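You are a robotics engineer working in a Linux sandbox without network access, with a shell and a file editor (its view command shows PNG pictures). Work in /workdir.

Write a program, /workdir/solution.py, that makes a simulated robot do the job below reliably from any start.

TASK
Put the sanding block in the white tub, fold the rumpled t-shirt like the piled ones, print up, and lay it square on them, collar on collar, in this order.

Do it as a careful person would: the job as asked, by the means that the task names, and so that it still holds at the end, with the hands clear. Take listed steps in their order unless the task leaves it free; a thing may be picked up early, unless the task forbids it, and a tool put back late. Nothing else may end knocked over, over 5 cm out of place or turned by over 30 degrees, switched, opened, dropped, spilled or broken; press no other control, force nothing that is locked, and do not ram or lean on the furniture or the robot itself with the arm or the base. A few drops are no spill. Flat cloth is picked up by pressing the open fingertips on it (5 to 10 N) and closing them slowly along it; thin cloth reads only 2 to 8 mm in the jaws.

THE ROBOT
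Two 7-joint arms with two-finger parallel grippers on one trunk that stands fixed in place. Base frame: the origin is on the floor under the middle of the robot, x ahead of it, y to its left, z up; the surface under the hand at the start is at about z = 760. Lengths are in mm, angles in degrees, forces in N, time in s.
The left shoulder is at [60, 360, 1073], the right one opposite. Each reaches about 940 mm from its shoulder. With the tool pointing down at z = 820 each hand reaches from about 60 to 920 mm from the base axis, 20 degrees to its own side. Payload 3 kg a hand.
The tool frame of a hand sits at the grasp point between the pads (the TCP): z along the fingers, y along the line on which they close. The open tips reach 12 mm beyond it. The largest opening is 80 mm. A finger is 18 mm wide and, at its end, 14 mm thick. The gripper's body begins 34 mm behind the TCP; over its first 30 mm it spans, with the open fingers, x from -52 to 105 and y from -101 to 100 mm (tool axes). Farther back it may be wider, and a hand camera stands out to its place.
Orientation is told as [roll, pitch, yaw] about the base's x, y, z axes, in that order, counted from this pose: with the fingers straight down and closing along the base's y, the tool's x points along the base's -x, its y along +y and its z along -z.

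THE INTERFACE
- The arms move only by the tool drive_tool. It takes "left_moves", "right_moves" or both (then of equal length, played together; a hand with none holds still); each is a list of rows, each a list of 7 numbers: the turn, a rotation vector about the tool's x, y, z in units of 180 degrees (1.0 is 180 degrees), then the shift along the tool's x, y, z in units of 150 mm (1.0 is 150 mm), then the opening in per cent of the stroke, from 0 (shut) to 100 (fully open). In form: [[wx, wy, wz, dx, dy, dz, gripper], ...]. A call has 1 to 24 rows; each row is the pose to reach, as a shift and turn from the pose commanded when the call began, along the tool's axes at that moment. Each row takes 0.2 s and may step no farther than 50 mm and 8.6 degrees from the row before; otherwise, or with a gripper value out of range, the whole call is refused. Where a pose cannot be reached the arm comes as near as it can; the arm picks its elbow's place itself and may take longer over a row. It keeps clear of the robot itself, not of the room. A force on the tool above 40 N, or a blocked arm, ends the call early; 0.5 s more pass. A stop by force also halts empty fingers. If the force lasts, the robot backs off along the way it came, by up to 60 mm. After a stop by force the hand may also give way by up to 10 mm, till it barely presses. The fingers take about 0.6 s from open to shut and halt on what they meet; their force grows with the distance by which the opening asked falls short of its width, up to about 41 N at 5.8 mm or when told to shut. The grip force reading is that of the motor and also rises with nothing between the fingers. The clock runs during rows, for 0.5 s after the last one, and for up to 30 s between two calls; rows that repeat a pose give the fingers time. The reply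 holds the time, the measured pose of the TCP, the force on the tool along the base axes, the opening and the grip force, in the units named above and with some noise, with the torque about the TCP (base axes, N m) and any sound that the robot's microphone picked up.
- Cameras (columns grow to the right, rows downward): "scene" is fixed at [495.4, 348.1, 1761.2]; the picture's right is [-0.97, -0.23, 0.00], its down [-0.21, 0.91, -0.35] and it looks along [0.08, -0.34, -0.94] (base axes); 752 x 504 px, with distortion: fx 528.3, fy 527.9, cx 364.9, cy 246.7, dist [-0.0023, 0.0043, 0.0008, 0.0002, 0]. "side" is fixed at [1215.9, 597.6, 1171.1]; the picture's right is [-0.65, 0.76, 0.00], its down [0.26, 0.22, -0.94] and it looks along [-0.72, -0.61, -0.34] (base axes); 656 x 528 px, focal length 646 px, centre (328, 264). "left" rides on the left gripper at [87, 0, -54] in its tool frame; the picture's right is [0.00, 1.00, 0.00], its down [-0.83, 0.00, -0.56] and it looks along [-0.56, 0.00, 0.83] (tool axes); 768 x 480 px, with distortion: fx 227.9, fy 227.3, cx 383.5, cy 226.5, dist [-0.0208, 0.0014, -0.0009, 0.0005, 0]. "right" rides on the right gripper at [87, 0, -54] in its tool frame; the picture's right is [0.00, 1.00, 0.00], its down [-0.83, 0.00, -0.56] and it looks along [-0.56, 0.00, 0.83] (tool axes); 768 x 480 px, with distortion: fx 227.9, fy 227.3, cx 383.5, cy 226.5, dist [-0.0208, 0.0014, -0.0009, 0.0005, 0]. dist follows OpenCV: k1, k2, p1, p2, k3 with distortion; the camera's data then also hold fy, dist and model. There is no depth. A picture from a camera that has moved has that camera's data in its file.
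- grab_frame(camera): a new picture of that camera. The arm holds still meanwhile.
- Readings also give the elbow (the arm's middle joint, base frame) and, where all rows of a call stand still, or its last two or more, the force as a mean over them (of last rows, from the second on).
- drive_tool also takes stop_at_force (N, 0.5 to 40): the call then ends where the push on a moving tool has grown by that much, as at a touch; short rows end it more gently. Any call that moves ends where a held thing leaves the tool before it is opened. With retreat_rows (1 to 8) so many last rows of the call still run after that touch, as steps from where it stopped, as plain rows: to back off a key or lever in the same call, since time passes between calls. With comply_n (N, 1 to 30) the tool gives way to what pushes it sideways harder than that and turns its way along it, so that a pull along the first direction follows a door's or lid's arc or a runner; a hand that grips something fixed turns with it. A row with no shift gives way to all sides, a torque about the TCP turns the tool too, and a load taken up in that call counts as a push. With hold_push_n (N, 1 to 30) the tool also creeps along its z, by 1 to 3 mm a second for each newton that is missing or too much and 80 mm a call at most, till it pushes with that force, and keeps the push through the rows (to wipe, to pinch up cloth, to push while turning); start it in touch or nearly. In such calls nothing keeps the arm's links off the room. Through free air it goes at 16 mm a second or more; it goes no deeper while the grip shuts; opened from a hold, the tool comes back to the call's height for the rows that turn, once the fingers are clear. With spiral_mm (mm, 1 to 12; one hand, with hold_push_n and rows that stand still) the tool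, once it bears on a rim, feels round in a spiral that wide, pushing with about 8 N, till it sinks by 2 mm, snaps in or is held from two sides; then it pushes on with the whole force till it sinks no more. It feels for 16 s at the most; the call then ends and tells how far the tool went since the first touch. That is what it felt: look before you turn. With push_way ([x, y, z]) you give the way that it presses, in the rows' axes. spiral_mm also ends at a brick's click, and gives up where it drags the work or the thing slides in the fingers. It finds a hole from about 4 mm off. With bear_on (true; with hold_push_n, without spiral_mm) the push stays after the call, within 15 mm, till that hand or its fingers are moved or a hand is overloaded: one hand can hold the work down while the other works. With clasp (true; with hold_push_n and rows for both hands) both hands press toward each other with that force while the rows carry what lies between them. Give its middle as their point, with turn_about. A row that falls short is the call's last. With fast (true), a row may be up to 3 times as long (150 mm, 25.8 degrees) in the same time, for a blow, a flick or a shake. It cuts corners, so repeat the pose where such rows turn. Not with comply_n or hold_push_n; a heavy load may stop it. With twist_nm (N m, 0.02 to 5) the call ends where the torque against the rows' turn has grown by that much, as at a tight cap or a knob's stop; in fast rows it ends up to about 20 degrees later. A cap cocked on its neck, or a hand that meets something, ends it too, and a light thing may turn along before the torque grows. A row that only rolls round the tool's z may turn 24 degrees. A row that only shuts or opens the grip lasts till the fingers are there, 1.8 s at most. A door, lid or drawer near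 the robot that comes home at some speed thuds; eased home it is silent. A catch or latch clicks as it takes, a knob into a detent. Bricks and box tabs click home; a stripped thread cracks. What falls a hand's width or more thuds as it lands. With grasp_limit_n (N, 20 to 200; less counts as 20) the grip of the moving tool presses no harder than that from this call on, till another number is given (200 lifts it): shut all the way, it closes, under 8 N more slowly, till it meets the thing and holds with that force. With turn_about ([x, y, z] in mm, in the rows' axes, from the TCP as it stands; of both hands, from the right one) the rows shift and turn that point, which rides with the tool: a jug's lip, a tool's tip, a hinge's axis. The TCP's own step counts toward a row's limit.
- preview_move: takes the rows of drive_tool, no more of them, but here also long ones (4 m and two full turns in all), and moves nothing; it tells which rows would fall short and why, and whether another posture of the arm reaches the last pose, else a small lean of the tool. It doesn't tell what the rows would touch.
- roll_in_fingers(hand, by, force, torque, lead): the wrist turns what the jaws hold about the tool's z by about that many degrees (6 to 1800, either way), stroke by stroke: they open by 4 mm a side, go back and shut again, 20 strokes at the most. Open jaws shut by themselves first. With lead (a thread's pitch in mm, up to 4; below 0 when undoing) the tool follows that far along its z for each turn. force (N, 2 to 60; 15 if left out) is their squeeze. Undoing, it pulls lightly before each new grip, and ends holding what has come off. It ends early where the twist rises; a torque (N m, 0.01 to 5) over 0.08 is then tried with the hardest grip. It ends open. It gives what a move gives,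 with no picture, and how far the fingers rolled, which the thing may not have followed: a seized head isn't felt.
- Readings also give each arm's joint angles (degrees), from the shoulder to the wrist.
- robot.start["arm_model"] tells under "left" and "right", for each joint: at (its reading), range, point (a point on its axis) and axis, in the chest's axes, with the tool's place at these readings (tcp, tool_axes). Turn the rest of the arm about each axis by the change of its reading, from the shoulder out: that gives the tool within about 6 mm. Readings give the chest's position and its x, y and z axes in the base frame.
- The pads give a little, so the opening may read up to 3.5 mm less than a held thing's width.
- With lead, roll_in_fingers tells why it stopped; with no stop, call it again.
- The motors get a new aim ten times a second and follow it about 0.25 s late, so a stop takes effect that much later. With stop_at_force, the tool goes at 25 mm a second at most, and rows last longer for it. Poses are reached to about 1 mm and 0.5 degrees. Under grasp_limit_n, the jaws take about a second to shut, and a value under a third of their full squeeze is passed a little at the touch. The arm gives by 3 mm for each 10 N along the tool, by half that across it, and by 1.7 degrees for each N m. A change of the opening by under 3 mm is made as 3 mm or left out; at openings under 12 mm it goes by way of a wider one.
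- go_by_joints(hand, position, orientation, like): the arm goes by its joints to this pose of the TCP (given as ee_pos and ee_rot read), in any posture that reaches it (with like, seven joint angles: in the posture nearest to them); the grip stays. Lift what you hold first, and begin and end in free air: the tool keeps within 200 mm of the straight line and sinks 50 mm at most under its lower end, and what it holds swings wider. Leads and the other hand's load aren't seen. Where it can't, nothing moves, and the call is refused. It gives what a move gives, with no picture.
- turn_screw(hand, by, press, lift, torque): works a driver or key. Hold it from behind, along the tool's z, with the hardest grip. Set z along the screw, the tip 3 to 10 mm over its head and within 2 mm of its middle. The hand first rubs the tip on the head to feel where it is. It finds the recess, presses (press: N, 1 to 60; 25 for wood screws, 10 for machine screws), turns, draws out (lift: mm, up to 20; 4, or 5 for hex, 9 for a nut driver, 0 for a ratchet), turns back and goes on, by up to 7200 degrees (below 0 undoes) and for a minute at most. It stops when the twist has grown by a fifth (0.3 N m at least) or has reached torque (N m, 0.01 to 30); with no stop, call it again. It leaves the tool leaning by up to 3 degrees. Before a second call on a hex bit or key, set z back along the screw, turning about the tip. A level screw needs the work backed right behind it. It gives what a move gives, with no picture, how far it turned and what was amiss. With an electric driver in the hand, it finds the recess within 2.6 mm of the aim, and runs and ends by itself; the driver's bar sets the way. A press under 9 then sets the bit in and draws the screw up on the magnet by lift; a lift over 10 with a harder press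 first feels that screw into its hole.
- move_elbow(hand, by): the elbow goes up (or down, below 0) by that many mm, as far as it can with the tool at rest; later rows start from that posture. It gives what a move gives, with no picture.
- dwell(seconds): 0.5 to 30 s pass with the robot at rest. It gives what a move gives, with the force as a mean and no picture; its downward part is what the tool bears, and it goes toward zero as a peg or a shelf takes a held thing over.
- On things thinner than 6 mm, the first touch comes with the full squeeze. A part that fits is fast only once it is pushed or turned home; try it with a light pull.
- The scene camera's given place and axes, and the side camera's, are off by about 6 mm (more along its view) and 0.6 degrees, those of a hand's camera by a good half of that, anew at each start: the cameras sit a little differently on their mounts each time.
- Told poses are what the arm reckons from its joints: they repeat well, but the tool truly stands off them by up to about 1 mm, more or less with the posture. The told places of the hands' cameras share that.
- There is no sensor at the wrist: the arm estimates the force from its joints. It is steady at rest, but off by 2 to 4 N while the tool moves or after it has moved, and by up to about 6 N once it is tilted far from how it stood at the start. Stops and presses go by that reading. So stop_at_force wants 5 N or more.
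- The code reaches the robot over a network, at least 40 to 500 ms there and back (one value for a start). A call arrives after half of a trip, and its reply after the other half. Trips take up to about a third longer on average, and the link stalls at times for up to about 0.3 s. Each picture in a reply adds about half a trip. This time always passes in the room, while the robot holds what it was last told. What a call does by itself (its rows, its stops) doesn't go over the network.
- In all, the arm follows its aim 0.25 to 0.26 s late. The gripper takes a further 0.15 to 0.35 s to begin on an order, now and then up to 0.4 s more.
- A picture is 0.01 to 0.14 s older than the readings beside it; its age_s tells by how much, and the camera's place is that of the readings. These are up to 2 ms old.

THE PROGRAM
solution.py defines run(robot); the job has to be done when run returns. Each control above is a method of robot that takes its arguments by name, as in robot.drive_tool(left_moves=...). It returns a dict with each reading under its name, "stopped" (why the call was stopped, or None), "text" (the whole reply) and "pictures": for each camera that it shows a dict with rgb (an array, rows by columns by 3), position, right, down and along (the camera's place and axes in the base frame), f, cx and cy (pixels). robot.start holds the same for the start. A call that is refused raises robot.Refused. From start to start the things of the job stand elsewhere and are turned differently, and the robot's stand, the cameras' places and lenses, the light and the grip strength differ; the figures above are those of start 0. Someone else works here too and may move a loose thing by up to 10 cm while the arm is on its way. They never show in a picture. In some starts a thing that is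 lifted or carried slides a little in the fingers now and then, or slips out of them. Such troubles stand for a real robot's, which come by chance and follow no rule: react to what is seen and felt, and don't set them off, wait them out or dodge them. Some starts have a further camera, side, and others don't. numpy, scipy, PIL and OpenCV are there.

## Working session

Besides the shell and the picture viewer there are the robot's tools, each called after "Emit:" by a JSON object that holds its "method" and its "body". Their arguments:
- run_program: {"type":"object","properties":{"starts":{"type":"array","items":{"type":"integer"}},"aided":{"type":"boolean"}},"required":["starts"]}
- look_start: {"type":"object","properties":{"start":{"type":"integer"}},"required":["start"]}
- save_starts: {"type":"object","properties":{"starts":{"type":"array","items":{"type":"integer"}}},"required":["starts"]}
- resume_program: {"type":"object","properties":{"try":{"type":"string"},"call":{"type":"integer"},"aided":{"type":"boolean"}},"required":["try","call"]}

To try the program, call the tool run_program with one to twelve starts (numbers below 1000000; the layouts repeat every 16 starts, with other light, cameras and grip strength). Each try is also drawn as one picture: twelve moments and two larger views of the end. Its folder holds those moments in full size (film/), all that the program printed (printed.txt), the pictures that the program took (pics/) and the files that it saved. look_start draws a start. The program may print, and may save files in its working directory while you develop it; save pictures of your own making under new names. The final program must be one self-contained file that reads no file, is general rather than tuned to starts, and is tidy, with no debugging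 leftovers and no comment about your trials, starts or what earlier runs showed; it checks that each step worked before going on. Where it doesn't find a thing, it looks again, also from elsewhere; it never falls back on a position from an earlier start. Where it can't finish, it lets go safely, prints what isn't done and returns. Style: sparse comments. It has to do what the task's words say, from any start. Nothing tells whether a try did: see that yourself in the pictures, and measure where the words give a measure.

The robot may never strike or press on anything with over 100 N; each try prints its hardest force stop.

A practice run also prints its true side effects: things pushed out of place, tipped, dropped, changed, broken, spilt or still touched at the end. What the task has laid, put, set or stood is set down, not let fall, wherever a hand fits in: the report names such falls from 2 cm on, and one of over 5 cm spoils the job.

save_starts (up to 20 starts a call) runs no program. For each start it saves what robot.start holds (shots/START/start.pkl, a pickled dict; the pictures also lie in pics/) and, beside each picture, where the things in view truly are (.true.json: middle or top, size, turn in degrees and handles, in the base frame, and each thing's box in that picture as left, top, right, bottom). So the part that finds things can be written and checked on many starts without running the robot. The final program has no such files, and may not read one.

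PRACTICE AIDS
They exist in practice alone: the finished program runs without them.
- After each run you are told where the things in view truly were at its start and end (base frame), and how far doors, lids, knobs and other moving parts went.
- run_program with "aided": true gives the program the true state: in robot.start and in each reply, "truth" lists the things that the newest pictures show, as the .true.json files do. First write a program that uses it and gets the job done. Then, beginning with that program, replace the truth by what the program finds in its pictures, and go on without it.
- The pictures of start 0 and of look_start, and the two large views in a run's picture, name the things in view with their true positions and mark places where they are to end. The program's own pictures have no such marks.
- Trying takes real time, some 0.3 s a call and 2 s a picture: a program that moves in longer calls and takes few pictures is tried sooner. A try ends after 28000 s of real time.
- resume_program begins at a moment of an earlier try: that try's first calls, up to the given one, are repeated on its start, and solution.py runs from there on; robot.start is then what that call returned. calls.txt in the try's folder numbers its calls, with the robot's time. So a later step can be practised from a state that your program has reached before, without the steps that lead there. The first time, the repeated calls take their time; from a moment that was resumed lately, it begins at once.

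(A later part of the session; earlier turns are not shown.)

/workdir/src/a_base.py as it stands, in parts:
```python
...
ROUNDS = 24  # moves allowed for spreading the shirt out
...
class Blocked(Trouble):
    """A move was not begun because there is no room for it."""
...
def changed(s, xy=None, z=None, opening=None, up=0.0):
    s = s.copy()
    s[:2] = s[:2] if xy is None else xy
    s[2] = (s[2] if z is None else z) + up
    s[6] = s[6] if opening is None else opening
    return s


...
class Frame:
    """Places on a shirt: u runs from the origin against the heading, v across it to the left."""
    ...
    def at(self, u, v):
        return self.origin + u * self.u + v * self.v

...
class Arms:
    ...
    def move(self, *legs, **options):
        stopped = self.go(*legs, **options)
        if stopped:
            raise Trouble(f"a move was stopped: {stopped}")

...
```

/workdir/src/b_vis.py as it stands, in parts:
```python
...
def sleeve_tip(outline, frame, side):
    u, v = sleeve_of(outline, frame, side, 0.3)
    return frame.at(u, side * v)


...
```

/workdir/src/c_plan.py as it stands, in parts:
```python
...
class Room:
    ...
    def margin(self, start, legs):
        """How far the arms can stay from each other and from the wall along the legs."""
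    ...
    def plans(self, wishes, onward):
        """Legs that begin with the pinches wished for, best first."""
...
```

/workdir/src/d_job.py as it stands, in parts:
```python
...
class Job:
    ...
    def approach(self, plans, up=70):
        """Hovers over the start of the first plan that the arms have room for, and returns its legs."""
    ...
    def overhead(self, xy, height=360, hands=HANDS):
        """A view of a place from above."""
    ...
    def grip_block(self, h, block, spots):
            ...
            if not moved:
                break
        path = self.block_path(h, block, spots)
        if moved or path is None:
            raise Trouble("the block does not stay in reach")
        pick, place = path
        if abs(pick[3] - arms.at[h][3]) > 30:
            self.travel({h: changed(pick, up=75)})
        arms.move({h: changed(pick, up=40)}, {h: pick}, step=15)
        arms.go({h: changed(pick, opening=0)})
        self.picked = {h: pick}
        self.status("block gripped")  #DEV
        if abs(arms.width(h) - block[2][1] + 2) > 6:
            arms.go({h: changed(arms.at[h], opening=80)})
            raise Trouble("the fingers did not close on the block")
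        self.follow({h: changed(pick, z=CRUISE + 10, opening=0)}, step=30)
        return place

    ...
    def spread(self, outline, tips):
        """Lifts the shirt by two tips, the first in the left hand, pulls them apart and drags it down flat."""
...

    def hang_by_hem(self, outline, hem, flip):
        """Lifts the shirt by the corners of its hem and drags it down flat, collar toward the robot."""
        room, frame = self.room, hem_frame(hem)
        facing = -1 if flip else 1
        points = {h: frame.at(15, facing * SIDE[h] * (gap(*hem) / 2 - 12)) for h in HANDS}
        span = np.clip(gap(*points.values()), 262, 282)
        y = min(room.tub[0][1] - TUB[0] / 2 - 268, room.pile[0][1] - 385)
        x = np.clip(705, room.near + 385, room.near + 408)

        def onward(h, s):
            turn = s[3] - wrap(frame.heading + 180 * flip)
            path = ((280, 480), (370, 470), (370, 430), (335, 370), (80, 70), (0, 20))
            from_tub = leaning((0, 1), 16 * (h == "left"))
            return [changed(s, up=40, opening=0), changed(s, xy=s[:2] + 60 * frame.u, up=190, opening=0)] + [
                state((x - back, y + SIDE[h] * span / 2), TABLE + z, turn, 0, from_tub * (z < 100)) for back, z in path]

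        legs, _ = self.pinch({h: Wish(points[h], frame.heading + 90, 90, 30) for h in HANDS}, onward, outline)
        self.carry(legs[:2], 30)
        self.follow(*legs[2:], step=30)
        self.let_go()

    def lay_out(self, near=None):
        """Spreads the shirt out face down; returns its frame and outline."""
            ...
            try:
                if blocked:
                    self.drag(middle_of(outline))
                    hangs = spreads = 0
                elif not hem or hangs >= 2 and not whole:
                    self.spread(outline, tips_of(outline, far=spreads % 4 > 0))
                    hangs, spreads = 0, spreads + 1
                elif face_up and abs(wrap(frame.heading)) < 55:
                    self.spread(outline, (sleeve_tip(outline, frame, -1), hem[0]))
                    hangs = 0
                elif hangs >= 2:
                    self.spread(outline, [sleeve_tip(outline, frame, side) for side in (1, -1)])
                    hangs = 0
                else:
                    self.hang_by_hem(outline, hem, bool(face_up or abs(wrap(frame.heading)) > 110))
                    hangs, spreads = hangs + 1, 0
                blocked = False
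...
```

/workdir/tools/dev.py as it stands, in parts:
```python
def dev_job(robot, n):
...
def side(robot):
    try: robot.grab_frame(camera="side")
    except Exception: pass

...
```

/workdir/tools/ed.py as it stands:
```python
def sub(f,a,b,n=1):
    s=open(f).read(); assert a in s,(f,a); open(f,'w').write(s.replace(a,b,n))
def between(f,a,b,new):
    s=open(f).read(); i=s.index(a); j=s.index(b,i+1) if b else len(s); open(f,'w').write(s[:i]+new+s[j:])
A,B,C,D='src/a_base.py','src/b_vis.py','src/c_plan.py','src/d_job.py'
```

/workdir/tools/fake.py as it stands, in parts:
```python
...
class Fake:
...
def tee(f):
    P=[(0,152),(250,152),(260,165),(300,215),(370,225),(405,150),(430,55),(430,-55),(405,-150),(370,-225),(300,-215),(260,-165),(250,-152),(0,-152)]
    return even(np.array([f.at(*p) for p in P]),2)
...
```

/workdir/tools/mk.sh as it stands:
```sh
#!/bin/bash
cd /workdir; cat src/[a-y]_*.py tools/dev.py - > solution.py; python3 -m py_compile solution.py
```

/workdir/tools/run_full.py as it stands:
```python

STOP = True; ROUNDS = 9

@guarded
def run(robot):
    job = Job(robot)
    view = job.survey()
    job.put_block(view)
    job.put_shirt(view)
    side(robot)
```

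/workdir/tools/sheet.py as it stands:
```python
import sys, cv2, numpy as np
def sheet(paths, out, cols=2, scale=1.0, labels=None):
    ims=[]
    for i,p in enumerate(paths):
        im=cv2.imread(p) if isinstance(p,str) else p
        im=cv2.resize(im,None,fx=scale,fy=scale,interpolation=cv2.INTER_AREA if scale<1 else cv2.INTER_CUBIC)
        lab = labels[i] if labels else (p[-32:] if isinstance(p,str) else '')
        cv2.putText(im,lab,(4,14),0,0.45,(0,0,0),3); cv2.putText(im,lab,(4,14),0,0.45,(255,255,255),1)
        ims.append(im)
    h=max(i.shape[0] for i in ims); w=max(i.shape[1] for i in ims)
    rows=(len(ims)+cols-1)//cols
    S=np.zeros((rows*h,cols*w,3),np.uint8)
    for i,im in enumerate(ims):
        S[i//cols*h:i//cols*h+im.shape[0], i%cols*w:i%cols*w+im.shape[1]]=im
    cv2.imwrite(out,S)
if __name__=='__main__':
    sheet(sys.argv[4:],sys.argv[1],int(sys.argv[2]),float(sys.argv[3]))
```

View /workdir/view/a.png

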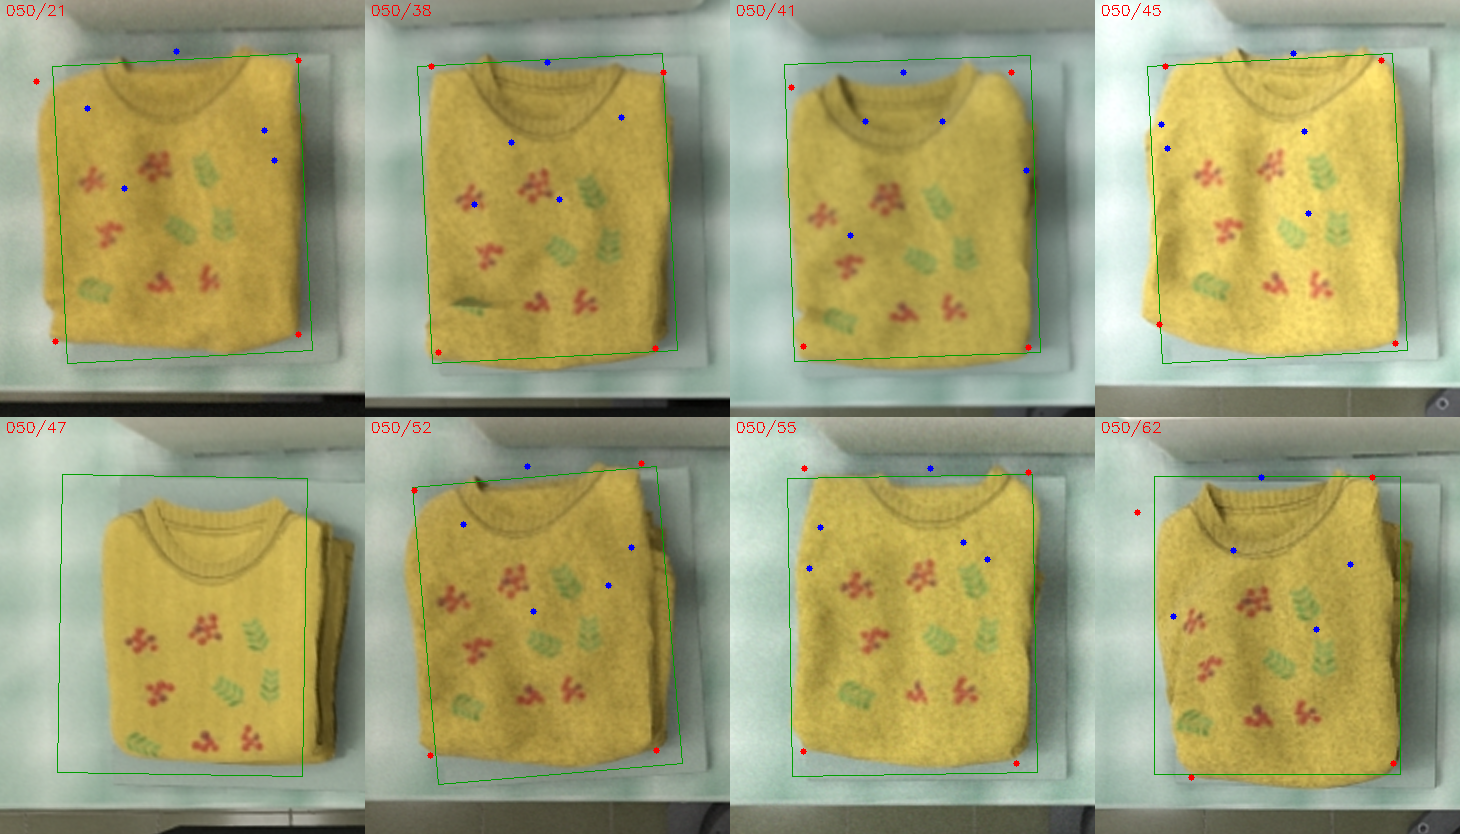

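```bash
cd /workdir && cat runs/050_start47/dev.txt | cut -c1-220; echo; head -20 runs/050_start21/dev.txt | cut -c1-250; cat runs/050_start21/calls.txt | head -30 | cut -c1-150; cat /tmp/h.py
```

```text
tubfit 0.96 [2] survey [200, -522, 756] [[645, 294], 93] [[365, 351], -1]
[9] block [[493, -207], 153] close [[492, -202], 150]
[15] block gripped l[491,-202,778,-30,0,0] w52.7
tubfit 0.91 [20] tub close [[646, 294], 93]
[27] block down stopped in row 1 (left hand):  l[670,297,782,3,0,0] w52.5
hemcost 7.2 [39] lay_out None None  
{m17} {r -5>0} {l 14>0} [54] shift [0, 0] [0, 0]
[63] pinched l[254,135,779,-116,10,-6] w4.9 r[415,0,776,172,0,0] w3.1
[76] taut 428 the held thing left the tool;  l[400,102,1199,0,0,0] w0.0 r[400,-326,1199,0,0,0] w3.1
[90] lay_out None None  
[101] shift [0, 0] [0, 0]
[107] pinched l[329,-321,778,-62,-11,-6] w4.2 r[547,-357,783,85,12,-1] w4.4
[115] taut 286 the force on the tool changed  l[399,31,1203,-1,-1,0] w4.9 r[398,-254,1201,1,1,0] w4.1
hemcost 3.2 [131] lay_out None None  
{l 28>0} [139] shift [0, 0] [0, 0]
[145] pinched l[306,24,777,27,0,-1] w3.9 r[545,-321,775,51,0,0] w2.9
[151] taut 486  the force on the tool changed l[401,131,1201,0,0,0] w4.1 r[400,-355,1200,0,0,0] w2.9
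hemcost -0.1 [167] lay_out [[604, -248], [576, 60]] 5  
w0.03 w0.04 [175] shift [1, 3] [0, 3]
[181] pinched l[565,48,776,65,0,0] w3.7 r[588,-234,775,5,0,0] w2.4
hemcost 0.7 [203] lay_out [[635, -271], [621, 33]] 3 up 
trouble: the hands cannot get there
hemcost 0.8 [213] lay_out [[634, -274], [622, 32]] 2 up 
{r 35>10} [221] shift [0, 0]
[227] pinched r[385,-134,775,0,0,0] w3.2
hemcost 3.8 [244] lay_out None None  
[250] shift [0, 0] [0, 0]
[256] pinched l[381,8,778,29,0,0] w3.9 r[460,-233,777,38,0,0] w2.6
[263] taut 318 the force on the tool changed  l[399,46,1201,0,0,0] w3.9 r[400,-272,1200,0,1,0] w2.6
hemcost -0.3 [277] lay_out [[305, -273], [566, -109]] -58  
{r 2>22} w0.02 w0.02 [288] shift [0, 0] [0, 1]
[298] pinched l[548,-104,775,-58,0,0] w4.2 r[305,-251,777,-43,18,19] w3.6
hemcost -0.3 [319] lay_out [[642, -268], [629, 29]] 2 up 
trouble: the hands cannot get there
TROUBLE the shirt could not be spread out
Traceback (most recent call last):
  File "solution.py", line 1450, in run
    body(Logged(robot))
    ~~~~^^^^^^^^^^^^^^^
  File "solution.py", line 1472, in run
    job.put_shirt(view)
    ~~~~~~~~~~~~~^^^^^^
  File "solution.py", line 1399, in put_shirt
    frame, outline = self.lay_out(near)
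                     ~~~~~~~~~~~~^^^^^^
  File "solution.py", line 1250, in lay_out
    raise Trouble("the shirt could not be spread out")
<run_path>.Trouble: the shirt could not be spread out


tubfit 0.96 [3] survey [208, -620, 760] [[647, 203], 92] [[366, 228], 3]
[8] block [[482, -355], 69] close [[479, -350], 71]
[13] block gripped r[479,-350,779,71,0,0] w52.4
[23] block down stopped in row 1 (right hand): r[348,-220,779,-64,0,0] w52.4
{r 36>0} [36] block [[348, -221], 119] close [[350, -216], 119]
[52] block [[286, -248], 114] close [[282, -242], 294]
[56] block gripped l[282,-242,779,-66,0,0] w52.4
tubfit 0.93 [62] tub close [[647, 202], 92]
[67] block down stopped in row 1 (left hand):  l[672,202,783,2,0,0] w52.4
hemcost 7.9 [77] lay_out None None  
{m20} {l -1>-22} [90] shift [0, 0] [0, 0]
[94] pinched l[262,2,778,25,0,0] w4.9 r[436,-116,777,209,0,0] w2.3
[107] taut 428 the force on the tool changed  l[407,3,1200,0,0,0] w4.9 r[408,-424,1200,0,0,0] w1.9
hemcost 0.5 [122] lay_out [[579, -331], [574, -22]] 1  
{l 10>-10} w0.03 w0.02 [132] shift [-1, 4] [1, 1]
[140] pinched l[559,-29,776,61,10,-6] w3.4 r[565,-318,776,1,0,0] w2.3
hemcost -0.4 flat? len 428 skew -1 body 149..161 sh 178 [166] lay_out [[632, -370], [631, -67]] 0  FLAT
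[166] edge [157, 157, 157, 157, 158, 160, 161, 161, 161, 161, 160, 160, 181, 187, 187, 189, 188, 186, 170, 122] [428, 0]
{m17} w0.03 w0.06 [175] shift [1, 3] [4, 4]
[184] pinched l[285,-391,777,1,0,-1] w3.4 r[611,-361,775,1,0,0] w2.3
1 2.6 s drive_tool
2 2.8 s grab_frame
3 3.2 s grab_frame
4 7.0 s drive_tool
5 8.4 s drive_tool
6 8.7 s grab_frame
7 10.9 s drive_tool
8 12.8 s drive_tool
9 14.6 s drive_tool
10 19.4 s drive_tool
11 21.0 s drive_tool
12 23.2 s drive_tool
13 24.4 s drive_tool
14 26.2 s drive_tool
15 26.4 s grab_frame
16 28.8 s drive_tool
17 30.8 s go_by_joints
18 34.3 s drive_tool
19 35.6 s drive_tool
20 35.8 s grab_frame
21 38.3 s drive_tool
22 40.0 s dwell
23 41.3 s drive_tool
24 44.9 s drive_tool
25 45.8 s drive_tool
26 46.0 s grab_frame
27 50.5 s drive_tool
28 51.8 s drive_tool
29 52.0 s grab_frame
30 54.4 s drive_tool
exec(open('/workdir/tools/u.py').read())
import sys
L=loadlog('/workdir/runs/'+sys.argv[1]); a,b=float(sys.argv[2]),float(sys.argv[3])
R=lambda v:str(np.round(v).astype(int).tolist()).replace(' ','')
for i,(n,kw,r) in enumerate(L):
    if 'time' in r and a<=r['time']<=b:
        print(i,n,round(r['time']),{k:len(v) for k,v in kw.items() if 'moves' in k},*[h[0]+R(r[h+'_ee_pos'])+R(r[h+'_ee_rot'])+' q'+R(r[h+'_joint angles'])+' e'+R(r[h+'_elbow'])+' F'+R(r[h+'_contact_force']) for h in ('left','right')])
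        for l in r['text'].split('\n'):
            if 'reach' in l or 'stopped' in l: print('    ',l[:420])
```

```bash
cd /workdir && cat tools/lay.py; python3 tools/lay.py 050 47
```

```text
# usage: lay.py RUN start[,start] [first [count]] : the overhead pictures of the table, with the true corners (hem red, sleeves blue, neck green)
exec(open('/workdir/tools/u.py').read())
os.path.exists("/workdir/view/a.png") and os.remove("/workdir/view/a.png")
first=int(sys.argv[3]) if len(sys.argv)>3 else 0; count=int(sys.argv[4]) if len(sys.argv)>4 else 99; R=[]
for st in sys.argv[2].split(','):
    d='/workdir/runs/%03d_start%s'%(int(sys.argv[1]),st)
    fs=[f for f in sorted(glob.glob(d+'/pics/*.png')) if ('left' in f or 'right' in f)]
    L=[]; now=0
    for n,kw,r in loadlog(d):
        now=r.get('time',now)
        if n=='grab_frame' and kw['camera']!='side': L.append({**r,'time':now})
    fs=fs[-len(L):]
    t0=min([float(t) for t in re.findall(r'\[(\d+)\] lay_out',open(d+'/dev.txt').read())]+[1e9])
    over=[(f,r) for f,r in zip(fs,L) if loadpic(f)['position'][2]>1090 and r['time']>t0-3][first:first+count]
    dx,dy=LAY[int(st)%16][0]
    for f,r in over:
        c=Canvas(loadpic(f),dx-590,dx-60,dy-200,dy+430,k=0.46,grid=0)
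        for t in r.get('truth',[]):
            if t['name']=='yellow t-shirt':
                P=np.array(t['own_corners']+[t['neck']])[:,:2]; c.dot(P[:2]); c.dot(P[2:4],(255,0,0)); c.dot(P[4:],(0,160,0))
        cv2.putText(c.im,'%s %.0fs'%(st,r['time']),(5,15),0,.5,(0,0,255),1); R.append(c.im)
per=min(len(R),5)
while len(R)%per: R.append(R[0]*0)
cv2.imwrite('/workdir/view/a.png',np.vstack([np.hstack(R[i:i+per]) for i in range(0,len(R),per)]))
```

View /workdir/view/a.png

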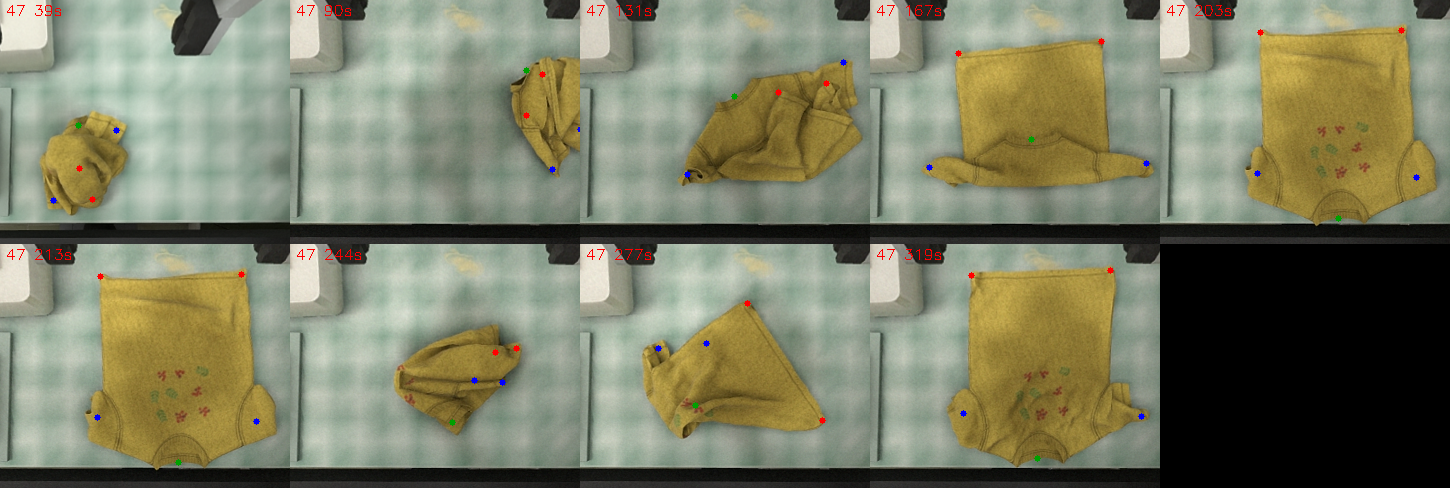

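```bash
cd /workdir && python3 /tmp/h.py 050_start21 23 53; ls runs/050_start21/pics | head; cat tools/fake.py; cat tools/u.py | head -60
```

```text
12 drive_tool 23 {'right_moves': 1} l[380,360,1130][0,0,0] q[8,-44,-7,149,-5,75,5] e[-99,393,1356] F[0,-2,1] r[348,-220,779][0,0,-64] q[7,12,10,166,-33,4,113] e[201,-329,1366] F[1,3,1]
     stopped in row 1 (right hand): the force on the tool changed by as much as was asked; the commanded pose now lies on the row's line, as far along as the tool got
13 drive_tool 24 {'right_moves': 1} l[380,360,1130][0,0,0] q[8,-44,-7,149,-5,75,5] e[-99,393,1356] F[0,-1,1] r[348,-220,779][0,0,-64] q[6,12,10,166,-33,4,113] e[201,-329,1366] F[1,2,0]
14 drive_tool 26 {'right_moves': 5} l[380,360,1130][0,0,0] q[8,-44,-7,149,-5,75,5] e[-99,393,1356] F[2,0,1] r[347,-221,910][-2,1,-64] q[-6,-25,37,168,26,38,71] e[-11,-303,1387] F[0,0,0]
16 drive_tool 29 {'left_moves': 1, 'right_moves': 1} l[380,361,1130][0,0,0] q[8,-44,-7,149,-5,75,4] e[-99,393,1356] F[0,-1,2] r[348,-221,911][-4,2,-64] q[-6,-24,36,166,26,41,70] e[-5,-304,1388] F[1,1,0]
17 go_by_joints 31 {} l[380,361,1130][0,0,0] q[8,-44,-7,149,-5,75,4] e[-99,393,1356] F[1,0,2] r[348,-221,911][-4,2,-64] q[26,-21,-1,167,3,37,87] e[29,-376,1398] F[2,-1,-2]
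18 drive_tool 34 {'left_moves': 14, 'right_moves': 14} l[347,-221,910][0,0,-62] q[43,30,23,104,-15,50,12] e[203,183,1308] F[0,1,2] r[560,-390,1131][0,0,0] q[23,-11,-25,121,-5,69,0] e[84,-388,1398] F[0,-1,-1]
19 drive_tool 36 {'left_moves': 3, 'right_moves': 3} l[349,-221,853][0,0,-61] q[44,36,21,104,-18,43,14] e[217,167,1285] F[2,0,2] r[560,-390,1129][0,0,0] q[23,-11,-25,122,-5,69,0] e[84,-387,1398] F[1,1,0]
21 drive_tool 38 {'left_moves': 6} l[350,-217,800][-2,0,-62] q[44,41,20,104,-19,38,12] e[234,155,1259] F[1,1,4] r[560,-391,1129][0,0,0] q[23,-11,-25,122,-5,69,0] e[84,-387,1398] F[1,0,0]
     stopped in row 6 (left hand): the force on the tool passed its limit at 45 N (the readings are from after the stop); the commanded pose is now the measured one
22 dwell 40 {} l[350,-217,800][-2,0,-62] q[44,41,20,104,-19,38,13] e[233,155,1259] F[0,-1,1] r[560,-390,1129][0,0,0] q[23,-11,-25,121,-5,69,0] e[84,-387,1398] F[1,0,0]
23 drive_tool 41 {'left_moves': 3, 'right_moves': 3} l[350,-217,910][-2,0,-62] q[40,30,25,105,-14,48,10] e[206,190,1310] F[1,0,1] r[560,-390,1129][0,0,0] q[23,-11,-25,121,-5,69,0] e[84,-387,1398] F[1,1,0]
24 drive_tool 45 {'left_moves': 14, 'right_moves': 14} l[379,359,1131][0,0,0] q[4,-45,-3,149,-2,75,2] e[-103,376,1356] F[1,-2,0] r[388,-221,1180][0,20,0] q[30,-24,-9,125,4,98,22] e[17,-399,1394] F[0,0,-1]
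25 drive_tool 46 {'left_moves': 1, 'right_moves': 1} l[380,361,1130][0,0,0] q[4,-44,-3,149,-2,75,2] e[-99,375,1358] F[1,0,1] r[389,-221,1180][0,20,0] q[30,-24,-9,125,4,98,22] e[17,-399,1394] F[0,0,-1]
27 drive_tool 50 {'left_moves': 15, 'right_moves': 15} l[284,-246,910][0,0,-65] q[43,32,30,104,-20,51,17] e[198,176,1304] F[0,0,0] r[559,-390,1128][0,0,0] q[20,-11,-22,121,-4,69,0] e[85,-384,1398] F[1,0,0]
28 drive_tool 52 {'left_moves': 3, 'right_moves': 3} l[287,-249,852][0,0,-66] q[45,38,27,104,-23,44,18] e[212,157,1279] F[0,-1,1] r[560,-390,1130][0,0,0] q[20,-11,-22,121,-4,69,0] e[84,-384,1398] F[0,0,1]
000_left.json
000_left.png
000_right.json
000_right.png
000_scene.json
000_scene.png
000_side.json
000_side.png
002_left.json
002_left.png
# kinematic stand-in for the robot, for planner checks
exec(open('/workdir/solution.py').read())
import pickle,time
np.set_printoptions(suppress=True,linewidth=200)
log=print
class Fake:
    Refused=ValueError
    def __init__(s,n):
        s.start=pickle.load(open(f'/workdir/shots/{n}/start.pkl','rb')); s.K={h:Linkage(s.start,h) for h in HANDS}; s.q={h:s.K[h].home.copy() for h in HANDS}; s.t=0; s.w={h:80. for h in HANDS}; s.roll=0
    def reply(s):
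        r={'stopped':None,'text':'','time':s.t}
        for h in HANDS:
            p,T,_,_=s.K[h].pose(s.q[h]); r[h+'_ee_pos']=p.tolist(); r[h+'_ee_rot']=Rotation.from_matrix(T@DOWN).as_euler('xyz',degrees=True).tolist(); r[h+'_width']=max(s.w[h],3.); r[h+'_joint angles']=np.degrees(s.q[h]).tolist()
        return r
    def drive_tool(s,**kw):
        for h in HANDS:
            if h+'_moves' in kw:
                p,T,_,_=s.K[h].pose(s.q[h])
                for m in kw[h+'_moves']:
                    G=T@Rotation.from_rotvec(np.array(m[:3])*np.pi).as_matrix(); g=p+T@np.array(m[3:6])*150
                    for _ in range(3):
                        tcp,tool,axis,point=s.K[h].pose(s.q[h]); J=np.vstack([np.cross(axis,tcp-point).T/1000,axis.T]); e=np.r_[(g-tcp)/1000,cv2.Rodrigues(G@tool.T)[0][:,0]]
                        s.q[h]=s.q[h]+J.T@np.linalg.solve(J@J.T+1e-5*np.eye(6),e)
                    s.w[h]=m[6]*.8; s.roll=max(s.roll,abs(np.degrees(s.q[h][2])))
                n=len(kw[h+'_moves'])
        s.t+=.2*n+.7
        return s.reply()
    def go_by_joints(s,hand,position,orientation,like):
        q=np.radians(like); a=s.K[hand].pose(s.q[hand]); m=s.K[hand].pose((q+s.q[hand])/2); b=s.K[hand].pose(q)
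        if gap(a[0],b[0])>3 or gap(a[0],m[0])>25: print('[reset err %.0f swing %.0f]'%(gap(a[0],b[0]),gap(a[0],m[0])),end=' ')
        s.q[hand]=q; s.t+=1.5
        return s.reply()
def blind(job):
    def pinch(wishes,onward,outline=None):
        t=time.time(); goals,*legs=job.approach(job.room.plans(wishes,onward)); job.arms.move({h:changed(s,opening=0) for h,s in goals.items()}); job.status('%.1fs'%(time.time()-t)); return legs,{h:np.zeros(2) for h in goals}
    job.pinch=pinch
    return job
def strip(f,e=(92,92),a=0,b=430):
    return np.array([f.at(u,v) for u in range(a,b+1,2) for v in (e[0],-e[1])]+[f.at(u,v) for v in range(-e[1],e[0]) for u in (a,b)])
def tee(f):
    P=[(0,152),(250,152),(260,165),(300,215),(370,225),(405,150),(430,55),(430,-55),(405,-150),(370,-225),(300,-215),(260,-165),(250,-152),(0,-152)]
    return even(np.array([f.at(*p) for p in P]),2)
HEMS={0:(770,-152),13:(805,-100),9:(730,-207),2:(622,-105),5:(630,-200),1:(730,-115),15:(618,-108)}
import json, sys, glob, os, re, time
sys.path.insert(0,'/workdir/tools')
from sheet import sheet
for _f in sorted(glob.glob('/workdir/src/[a-y]_*.py')): exec(compile(open(_f).read(),_f,'exec'))
def loadpic(p):
    d=json.load(open(p[:-4]+'.json'))
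    for k in ('position','right','down','along','dist'):
        if k in d: d[k]=np.array(d[k],float)
    d['rgb']=cv2.imread(p)[:,:,::-1].copy()
    return d
def hand_of(pic):
    C=np.array([[0,1,0],[-.8266,0,-.5628],[-.5628,0,.8266]])
    R=np.array([pic['right'],pic['down'],pic['along']]).T@C
    p=pic['position']-R@[87,0,-54]
    turn=Rotation.from_matrix(R@DOWN); up=turn.apply([0,0,1.])
    lean=across(unit(up[:2]))*np.degrees(np.arccos(np.clip(up[2],-1,1)))
    rest=Rotation.from_rotvec([*lean,0],degrees=True).inv()*turn
    return np.array([*p,angle_of(rest.apply([1.,0,0])),*lean,80])
def loadview(p,opening=80,tint=None):
    pic=loadpic(p); return View(pic,hand_of(pic),opening,tint)
def ortho(pic,x0,x1,y0,y1,z=765,s=1.0,grid=50):
    v=View.__new__(View); v.picture=pic; v.eye=pic['position']
    X,Y=np.meshgrid(np.arange(x1,x0,-1/s),np.arange(y1,y0,-1/s),indexing='ij')
    uv=v.project(np.stack([X,Y,np.full_like(X,z)],-1)).clip(-1e4,1e4).astype(np.float32)
    im=cv2.remap(pic['rgb'][:,:,::-1].copy(),uv[...,0],uv[...,1],cv2.INTER_CUBIC)
    if grid:
        for x in range(int(np.ceil(x0/grid))*grid,int(x1),grid):
            r=int((x1-x)*s); cv2.putText(im,str(x),(0,r+4),0,0.33,(255,0,0),1)
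            for y in range(int(np.ceil(y0/grid))*grid,int(y1),grid):
                cv2.drawMarker(im,(int((y1-y)*s),r),(255,0,0),0,3)
        for y in range(int(np.ceil(y0/grid/2))*grid*2,int(y1),grid*2):
            cv2.putText(im,str(y),(int((y1-y)*s)-14,im.shape[0]-4),0,0.33,(255,0,0),1)
    return im
class Canvas:
    def __init__(s,pic,x0,x1,y0,y1,z=765,k=1.0,grid=50):
        s.im=ortho(pic,x0,x1,y0,y1,z,k,grid); s.x1,s.y1,s.k=x1,y1,k
    def px(s,p):
        p=np.reshape(p,(-1,2)); return np.round(np.stack([(s.y1-p[:,1])*s.k,(s.x1-p[:,0])*s.k],-1)).astype(np.int32)
    def poly(s,p,c=(0,0,255),closed=True): cv2.polylines(s.im,[s.px(p)],closed,c,1)
    def dot(s,p,c=(0,0,255)):
        for q in s.px(p): cv2.circle(s.im,tuple(map(int,q)),3,c,-1)
# layout: door, tub(x,y,yaw), pile(x,y,yaw), block(x,y,yaw), sleeve A, sleeve B
LAY={0:((901,-226),(816,253,-90),(519,337,-92),(602,-239,-116),(540,-74),(456,112)),
1:((851,-176),(741,289,-89),(466,380,-90),(600,-246,151),(548,-118),(472,72)),
2:((751,-176),(663,292,-92),(369,390,-89),(482,-246,-100),(423,-30),(325,149)),
3:((851,-226),(745,255,-90),(467,303,-87),(608,-287,-28),(551,-70),(392,59)),
4:((901,-226),(795,255,-90),(515,327,-85),(609,-259,-31),(557,-52),(418,98)),
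5:((751,-276),(650,198,-88),(369,226,-87),(478,-350,-111),(429,-116),(265,5)),
6:((751,-276),(660,198,-87),(369,170,-87),(525,-351,147),(390,-235),(289,-58)),
7:((851,-176),(745,305,-90),(469,358,-89),(592,-284,146),(535,-56),(412,107)),
8:((751,-176),(654,299,-90),(361,336,-89),(476,-308,-125),(501,-58),(333,59)),
9:((851,-276),(758,199,-89),(473,224,-88),(620,-261,-91),(479,-114),(382,65)),
10:((751,-176),(647,288,-90),(373,357,-90),(478,-173,-7),(382,-114),(340,86)),
11:((851,-276),(745,205,-90),(464,281,-91),(571,-339,-101),(463,-218),(369,-37)),
12:((951,-176),(853,301,-91),(563,344,-88),(651,-205,-5),(597,-53),(486,118)),
13:((951,-176),(845,305,-90),(567,382,-87),(696,-160,127),(619,-31),(468,106)),
14:((951,-176),(845,298,-88),(568,312,-90),(706,-256,170),(643,-102),(489,31)),
15:((751,-176),(646,295,-87),(364,362,-91),(493,-201,-29),(409,2),(257,139))}
def startno(d): return int(d.split('start')[-1])
def runs(n): return sorted(glob.glob('/workdir/runs/%03d_*'%n),key=startno)
```

```bash
cd /workdir && cat tools/plan_all.py && python3 - <<'E'
exec(open('tools/ed.py').read())
sub(D,'''        arms.move({h: changed(pick, up=40)}, {h: pick}, step=15)
''','''        arms.move({h: changed(pick, up=34)}, step=15)
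        arms.move({h: pick}, stop_at_force=10)
''')
sub(D,'''    def hang_by_hem(''','''    def quarter_turn(self, outline, frame, hem):
        """Lifts the shirt by a sleeve and the corner below it, so that its hem comes to lie at the side."""
        right, left = ((sleeve_tip(outline, frame, side), corner) for side, corner in zip((-1, 1), hem))
        for tips in (left, right, right[::-1], left[::-1]):
            with suppress(Blocked):
                return self.spread(outline, tips)
        raise Blocked("no side of the shirt is in reach")

    def hang_by_hem(''')
sub(D,'''self.spread(outline, (sleeve_tip(outline, frame, -1), hem[0]))''','''self.quarter_turn(outline, frame, hem)''')
E
grep -n "" runs/050_start47/calls.txt | awk '$2>198 && $2<206'
```

```text
# usage: plan_all.py layouts trials : planner feasibility of the main path
exec(open('/workdir/tools/fake.py').read())
import sys
log=lambda *a,**k:None
rng=np.random.default_rng(int(sys.argv[3]) if len(sys.argv)>3 else 0)
for n in map(int,sys.argv[1].split(',')):
  for k in range(int(sys.argv[2])):
    job=dev_job(Fake(n),n); room=job.room; job.note=lambda *w:None; job.arms.look=lambda h:h; job.arms.raise_elbow=lambda h:None; job.inspect=lambda b:None
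    y=min(room.tub[0][1]-415,room.pile[0][1]-385); x=np.clip(705,room.near+385,room.near+408)+18
    off=rng.uniform(-1,1,3)*[8,9,4]
    f=Frame(np.array([x,y])+off[:2],1+off[2]); T=tee(f); out=[]
    def pinch(wishes,onward,outline=None):
        try: legs=job.approach(room.plans(wishes,onward))
        except Blocked: out.append('X'); raise
        goals=legs[0]; job.arms.move({h:changed(s,opening=0) for h,s in goals.items()})
        out.append('%s%s'%('/'.join('%.0f^%.0f'%(s[3],np.linalg.norm(s[4:6])) for h,s in sorted(goals.items())),' m%.0f'%room.margin(legs[0],legs) if len(goals)>1 else ''))
        return legs[1:],{h:np.zeros(2) for h in goals}
    job.pinch=pinch; job.shirt=lambda *a:(None,strip(f)); find_pile=lambda *a:None
    for name,step in (('H',lambda:job.hang_by_hem(T,(f.at(0,-152),f.at(0,152)),False)),('R',lambda:job.fold_side(f,T,-1)),('L',lambda:job.fold_side(f,T,1)),('F',lambda:job.fold_hem(f,strip(f,(72,74)))),('S',lambda:job.stack(f,strip(f,(92,92),195,420)))):
        out.append('|'+name)
        try: job.overhead(f.at(200,0)); step()
        except Trouble as t: out.append('FAIL '+str(t)[:20])
    print(n,off.round().astype(int).tolist(),*out,flush=True)
90:90 198.7 s drive_tool
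91:91 201.9 s drive_tool
92:92 203.1 s drive_tool
93:93 203.5 s grab_frame
```

```bash
cd /workdir && tools/mk.sh < tools/run_full.py && cat > /tmp/qt.py <<'E'
exec(open('/workdir/tools/fake.py').read())
import sys
log=lambda *a,**k:None
rng=np.random.default_rng(0)
for n in (0,1,2,3,5,6,9,13,15):
  for k in range(2):
    job=dev_job(Fake(n),n); room=job.room; job.note=lambda *w:None; job.arms.look=lambda h:h
    y=min(room.tub[0][1]-418,room.pile[0][1]-385); x=np.clip(705,room.near+385,room.near+408)+18
    off=rng.uniform(-1,1,3)*[8,9,4]
    f=Frame(np.array([x,y])+off[:2],1+off[2]); T=tee(f); out=[]
    def pinch(wishes,onward,outline=None):
        try: legs=job.approach(room.plans(wishes,onward))
        except Blocked: out.append('X'); raise
        goals=legs[0]; job.arms.move({h:changed(s,opening=0) for h,s in goals.items()})
        out.append('%s%s'%('/'.join('%.0f^%.0f'%(s[3],np.linalg.norm(s[4:6])) for h,s in sorted(goals.items())),' m%.0f'%room.margin(legs[0],legs) if len(goals)>1 else ''))
        return legs[1:],{h:np.zeros(2) for h in goals}
    job.pinch=pinch
    g=Frame(np.array([room.near+270+off[0],room.right+410-170]),-90+3*off[2]); G=tee(g)
    for name,step in (('Q',lambda:job.quarter_turn(T,f,(f.at(0,-152),f.at(0,152)))),('H',lambda:job.hang_by_hem(G,(g.at(0,-152),g.at(0,152)),False)),('Hf',lambda:job.hang_by_hem(G,(g.at(0,-152),g.at(0,152)),True))):
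        out.append('|'+name)
        try: job.overhead(f.at(200,0)); step()
        except Trouble as t: out.append('FAIL '+str(t)[:20])
    print(n,off.round().astype(int).tolist(),*out,flush=True)
E
time python3 /tmp/qt.py
cat > /tmp/r1.py <<'E'

STOP = True; ROUNDS = 7

@guarded
def run(robot):
    job = dev_job(robot, 15)
    frame, outline = job.lay_out()
    side(robot)
E
tools/mk.sh < /tmp/r1.py
```

```text
0 [2, -4, -4] |Q 24^0/-48^0 m64 |H X FAIL the hands cannot get |Hf X FAIL the hands cannot get
0 [-8, 6, 3] |Q 31^0/-41^0 m50 |H X FAIL the hands cannot get |Hf X FAIL the hands cannot get
1 [2, 4, 0] |Q 27^0/-43^0 m35 |H X FAIL the hands cannot get |Hf X FAIL the hands cannot get
1 [7, 6, -4] |Q 23^0/132^0 m28 |H X FAIL the hands cannot get |Hf X FAIL the hands cannot get
2 [6, -8, 2] |Q 29^0/-42^0 m35 |H -39^12/-54^18 m21 |Hf X FAIL the hands cannot get
2 [-5, 7, 0] |Q 28^0/-44^0 m35 |H -44^12/-59^26 m16 |Hf -74^12/46^12 m5
3 [-3, -1, -4] |Q 23^0/-48^0 m64 |H X FAIL the hands cannot get |Hf -86^12/19^0 m15
3 [-6, 3, 1] |Q 29^0/-43^0 m54 |H X FAIL the hands cannot get |Hf X FAIL the hands cannot get
5 [2, -2, 4] |Q 31^0/-40^0 m49 |H X FAIL the hands cannot get |Hf X FAIL the hands cannot get
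5 [8, 3, 1] |Q 28^0/-43^0 m55 |H X FAIL the hands cannot get |Hf X FAIL the hands cannot get
6 [3, -2, -3] |Q -111^12/-47^0 m73 |H X FAIL the hands cannot get |Hf -84^12/21^0 m13
6 [4, 0, -2] |Q -94^12/-45^0 m62 |H X FAIL the hands cannot get |Hf X FAIL the hands cannot get
9 [0, 7, 3] |Q 31^0/125^0 m54 |H X FAIL the hands cannot get |Hf X FAIL the hands cannot get
9 [-2, 1, -1] |Q 26^0/-45^0 m60 |H X FAIL the hands cannot get |Hf X FAIL the hands cannot get
13 [2, -3, -1] |Q 26^0/1^16 m35 |H X FAIL the hands cannot get |Hf X FAIL the hands cannot get
13 [6, -5, 1] |Q 28^0/2^14 m35 |H X FAIL the hands cannot get |Hf X FAIL the hands cannot get
15 [-7, 6, 2] |Q 30^0/123^0 m35 |H -38^8/-53^24 m18 |Hf X FAIL the hands cannot get
15 [-4, 7, -4] |Q 24^0/132^0 m35 |H X FAIL the hands cannot get |Hf -101^12/34^12 m16
real	1m54.475s
user	1m51.680s
sys	0m0.308s
```

Emit:
{"method": "resume_program", "body": {"try": "050_start47", "call": 93, "aided": true}}

```text
start 47: the program ran to its end; ended at 430 s after 101 calls; force stops 0; side effects: none; picture: runs/051_start47/film.png
truly, at the start (base frame, mm): sanding block middle [493.0, -201.0, 774.0], turned -29.0 degrees; shirt tub top [646.0, 295.0, 764.0], turned -87.0 degrees; yellow t-shirt middle [332.0, 82.0, 792.0], its own corners (two of the hem, then the upper outer ends) [[258.0, 54.0, 761.0], [325.0, 83.0, 761.0], [409.0, 2.0, 761.0], [257.0, 139.0, 761.0]], the middle of its top edge [419.0, 85.0, 765.0], 21% lying open; drying box door middle [751.0, -176.0, 887.0], turned to 0.0 degrees (shut 0.0, open 110.0); white tub middle [646.0, 295.0, 800.0], turned -87.0 degrees; drying box knob middle [744.0, -354.0, 840.0], turned to -35.0 degrees (shut -35.0, open 35.0); folded yellow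 t-shirt middle [364.0, 362.0, 800.0], turned -91.0 degrees; paint cup middle [670.0, 500.0, 790.0], turned -90.0 degrees; folded yellow t-shirt middle [362.0, 352.0, 779.0], turned -93.0 degrees; shirt pile board middle [362.0, 357.0, 764.0], turned -92.0 degrees; bead jar lid middle [820.0, 510.0, 847.0], turned -90.0 degrees; drying box plug middle [670.0, -548.0, 920.0], turned 180.0 degrees; bead jar middle [820.0, 510.0, 805.0], turned -90.0 degrees; glue bowl middle [670.0, 615.0, 780.0], turned -90.0 degrees; drying box cord middle [721.0, -490.0, 791.0]; press screw middle [970.0, 219.0, 963.0], turned to 0.0 degrees (shut 0.0, open 1620.0)
truly, at the end (base frame, mm): sanding block middle [671.0, 297.0, 778.0], turned 4.0 degrees; shirt tub top [646.0, 295.0, 764.0], turned -87.0 degrees; yellow t-shirt middle [443.0, -142.0, 768.0], its own corners (two of the hem, then the upper outer ends) [[554.0, 37.0, 766.0], [468.0, -227.0, 762.0], [419.0, -271.0, 772.0], [327.0, 45.0, 774.0]], the middle of its top edge [358.0, -206.0, 771.0], 60% lying open; folded yellow t-shirt middle [362.0, 352.0, 779.0], turned -93.0 degrees; folded yellow t-shirt middle [364.0, 362.0, 800.0], turned -91.0 degrees; shirt pile board middle [362.0, 357.0, 764.0], turned -92.0 degrees; white tub middle [646.0, 295.0, 800.0], turned -87.0 degrees; drying box knob middle [744.0, -354.0, 840.0], turned to -35.0 degrees (shut -35.0, open 35.0); drying box door middle [751.0, -176.0, 887.0], turned to 0.0 degrees (shut 0.0, open 110.0); drying box plug middle [670.0, -548.0, 920.0], turned 180.0 degrees
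truly, parts that move: drying box door turns from 0 (shut) to 110 (open) degrees: 0 at the start, 0 to 0 on the way, 0 at the end; drying box knob turns from -35 (shut) to 35 (open) degrees: -35 at the start, -35 to -35 on the way, -35 at the end; press screw turns from 0 (shut) to 1620 (open) degrees: 0 at the start, 0 to 0 on the way, 0 at the end; kitchen scale tare button slides from 0 (shut) to 2 (open) mm: -0 at the start, -0 to -0 on the way, -0 at the end; press ram slides from 0 (shut) to 36 (open) mm: 0 at the start, 0 to 0 on the way, 0 at the end; press plate slides from 0 (shut) to 14 (open) mm: -0 at the start, -0 to -0 on the way, -0 at the end; drying box fan turns from 0 (shut) to 360 (open) degrees: 0 at the start, 0 to 0 on the way, 0 at the end
spreading: the hands cannot get there
FAILED Trouble('the shirt could not be spread out')
```

```bash
cd /workdir && cat runs/051_start47/dev.txt | cut -c1-220 | head -24; python3 tools/lay.py 051 47
```

```text
hemcost 0.7 [206] lay_out [[630, -268], [622, 32]] 2 up 
{r 37>10} [217] shift [0, 0] [0, 0]
[226] pinched l[281,45,775,28,0,0] w3.9 r[607,23,775,127,0,0] w5.3
[234] taut 369  the force on the tool changed l[403,76,1201,0,0,0] w3.7 r[403,-294,1200,0,1,0] w3.7
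hemcost 0.6 [251] lay_out [[311, -315], [579, -335]] -94  
trouble: the hands cannot get there
hemcost 0.6 [259] lay_out [[310, -316], [578, -336]] -94  
[264] shift [0, 0]
[272] pinched r[454,-178,775,0,0,0] w3.9
hemcost 4.2 [289] lay_out None None  
[295] shift [0, 0] [0, 0]
[301] pinched l[417,14,781,-38,0,0] w5.8 r[330,-222,778,-40,5,6] w3.1
[308] taut 311 the force on the tool changed  l[401,47,1203,0,-1,0] w6.0 r[404,-263,1201,0,0,0] w3.1
hemcost 2.3 [322] lay_out [[300, 40], [280, -242]] -184  
{r 9>22} w0.04 w0.02 [330] shift [3, -1] [0, 1]
[340] pinched l[317,24,781,-4,-1,0] w3.7 r[296,-230,778,-4,1,16] w2.4
hemcost 3.2 [361] lay_out None None  
[369] shift [0, 0] [0, 0]
[374] pinched l[506,24,778,39,0,0] w5.3 r[638,-252,779,9,2,-12] w3.4
[381] taut 354 the force on the tool changed  l[402,68,1203,0,-1,0] w5.8 r[402,-286,1200,0,1,0] w3.4
hemcost 4.7 [397] lay_out None None  
[403] shift [0, 0] [0, 0]
[409] pinched l[418,-9,778,-76,0,0] w2.0 r[302,-281,781,-28,12,21] w2.4
[416] taut 356 the force on the tool changed  l[401,70,1201,0,0,0] w2.0 r[403,-286,1200,0,0,0] w2.4
```

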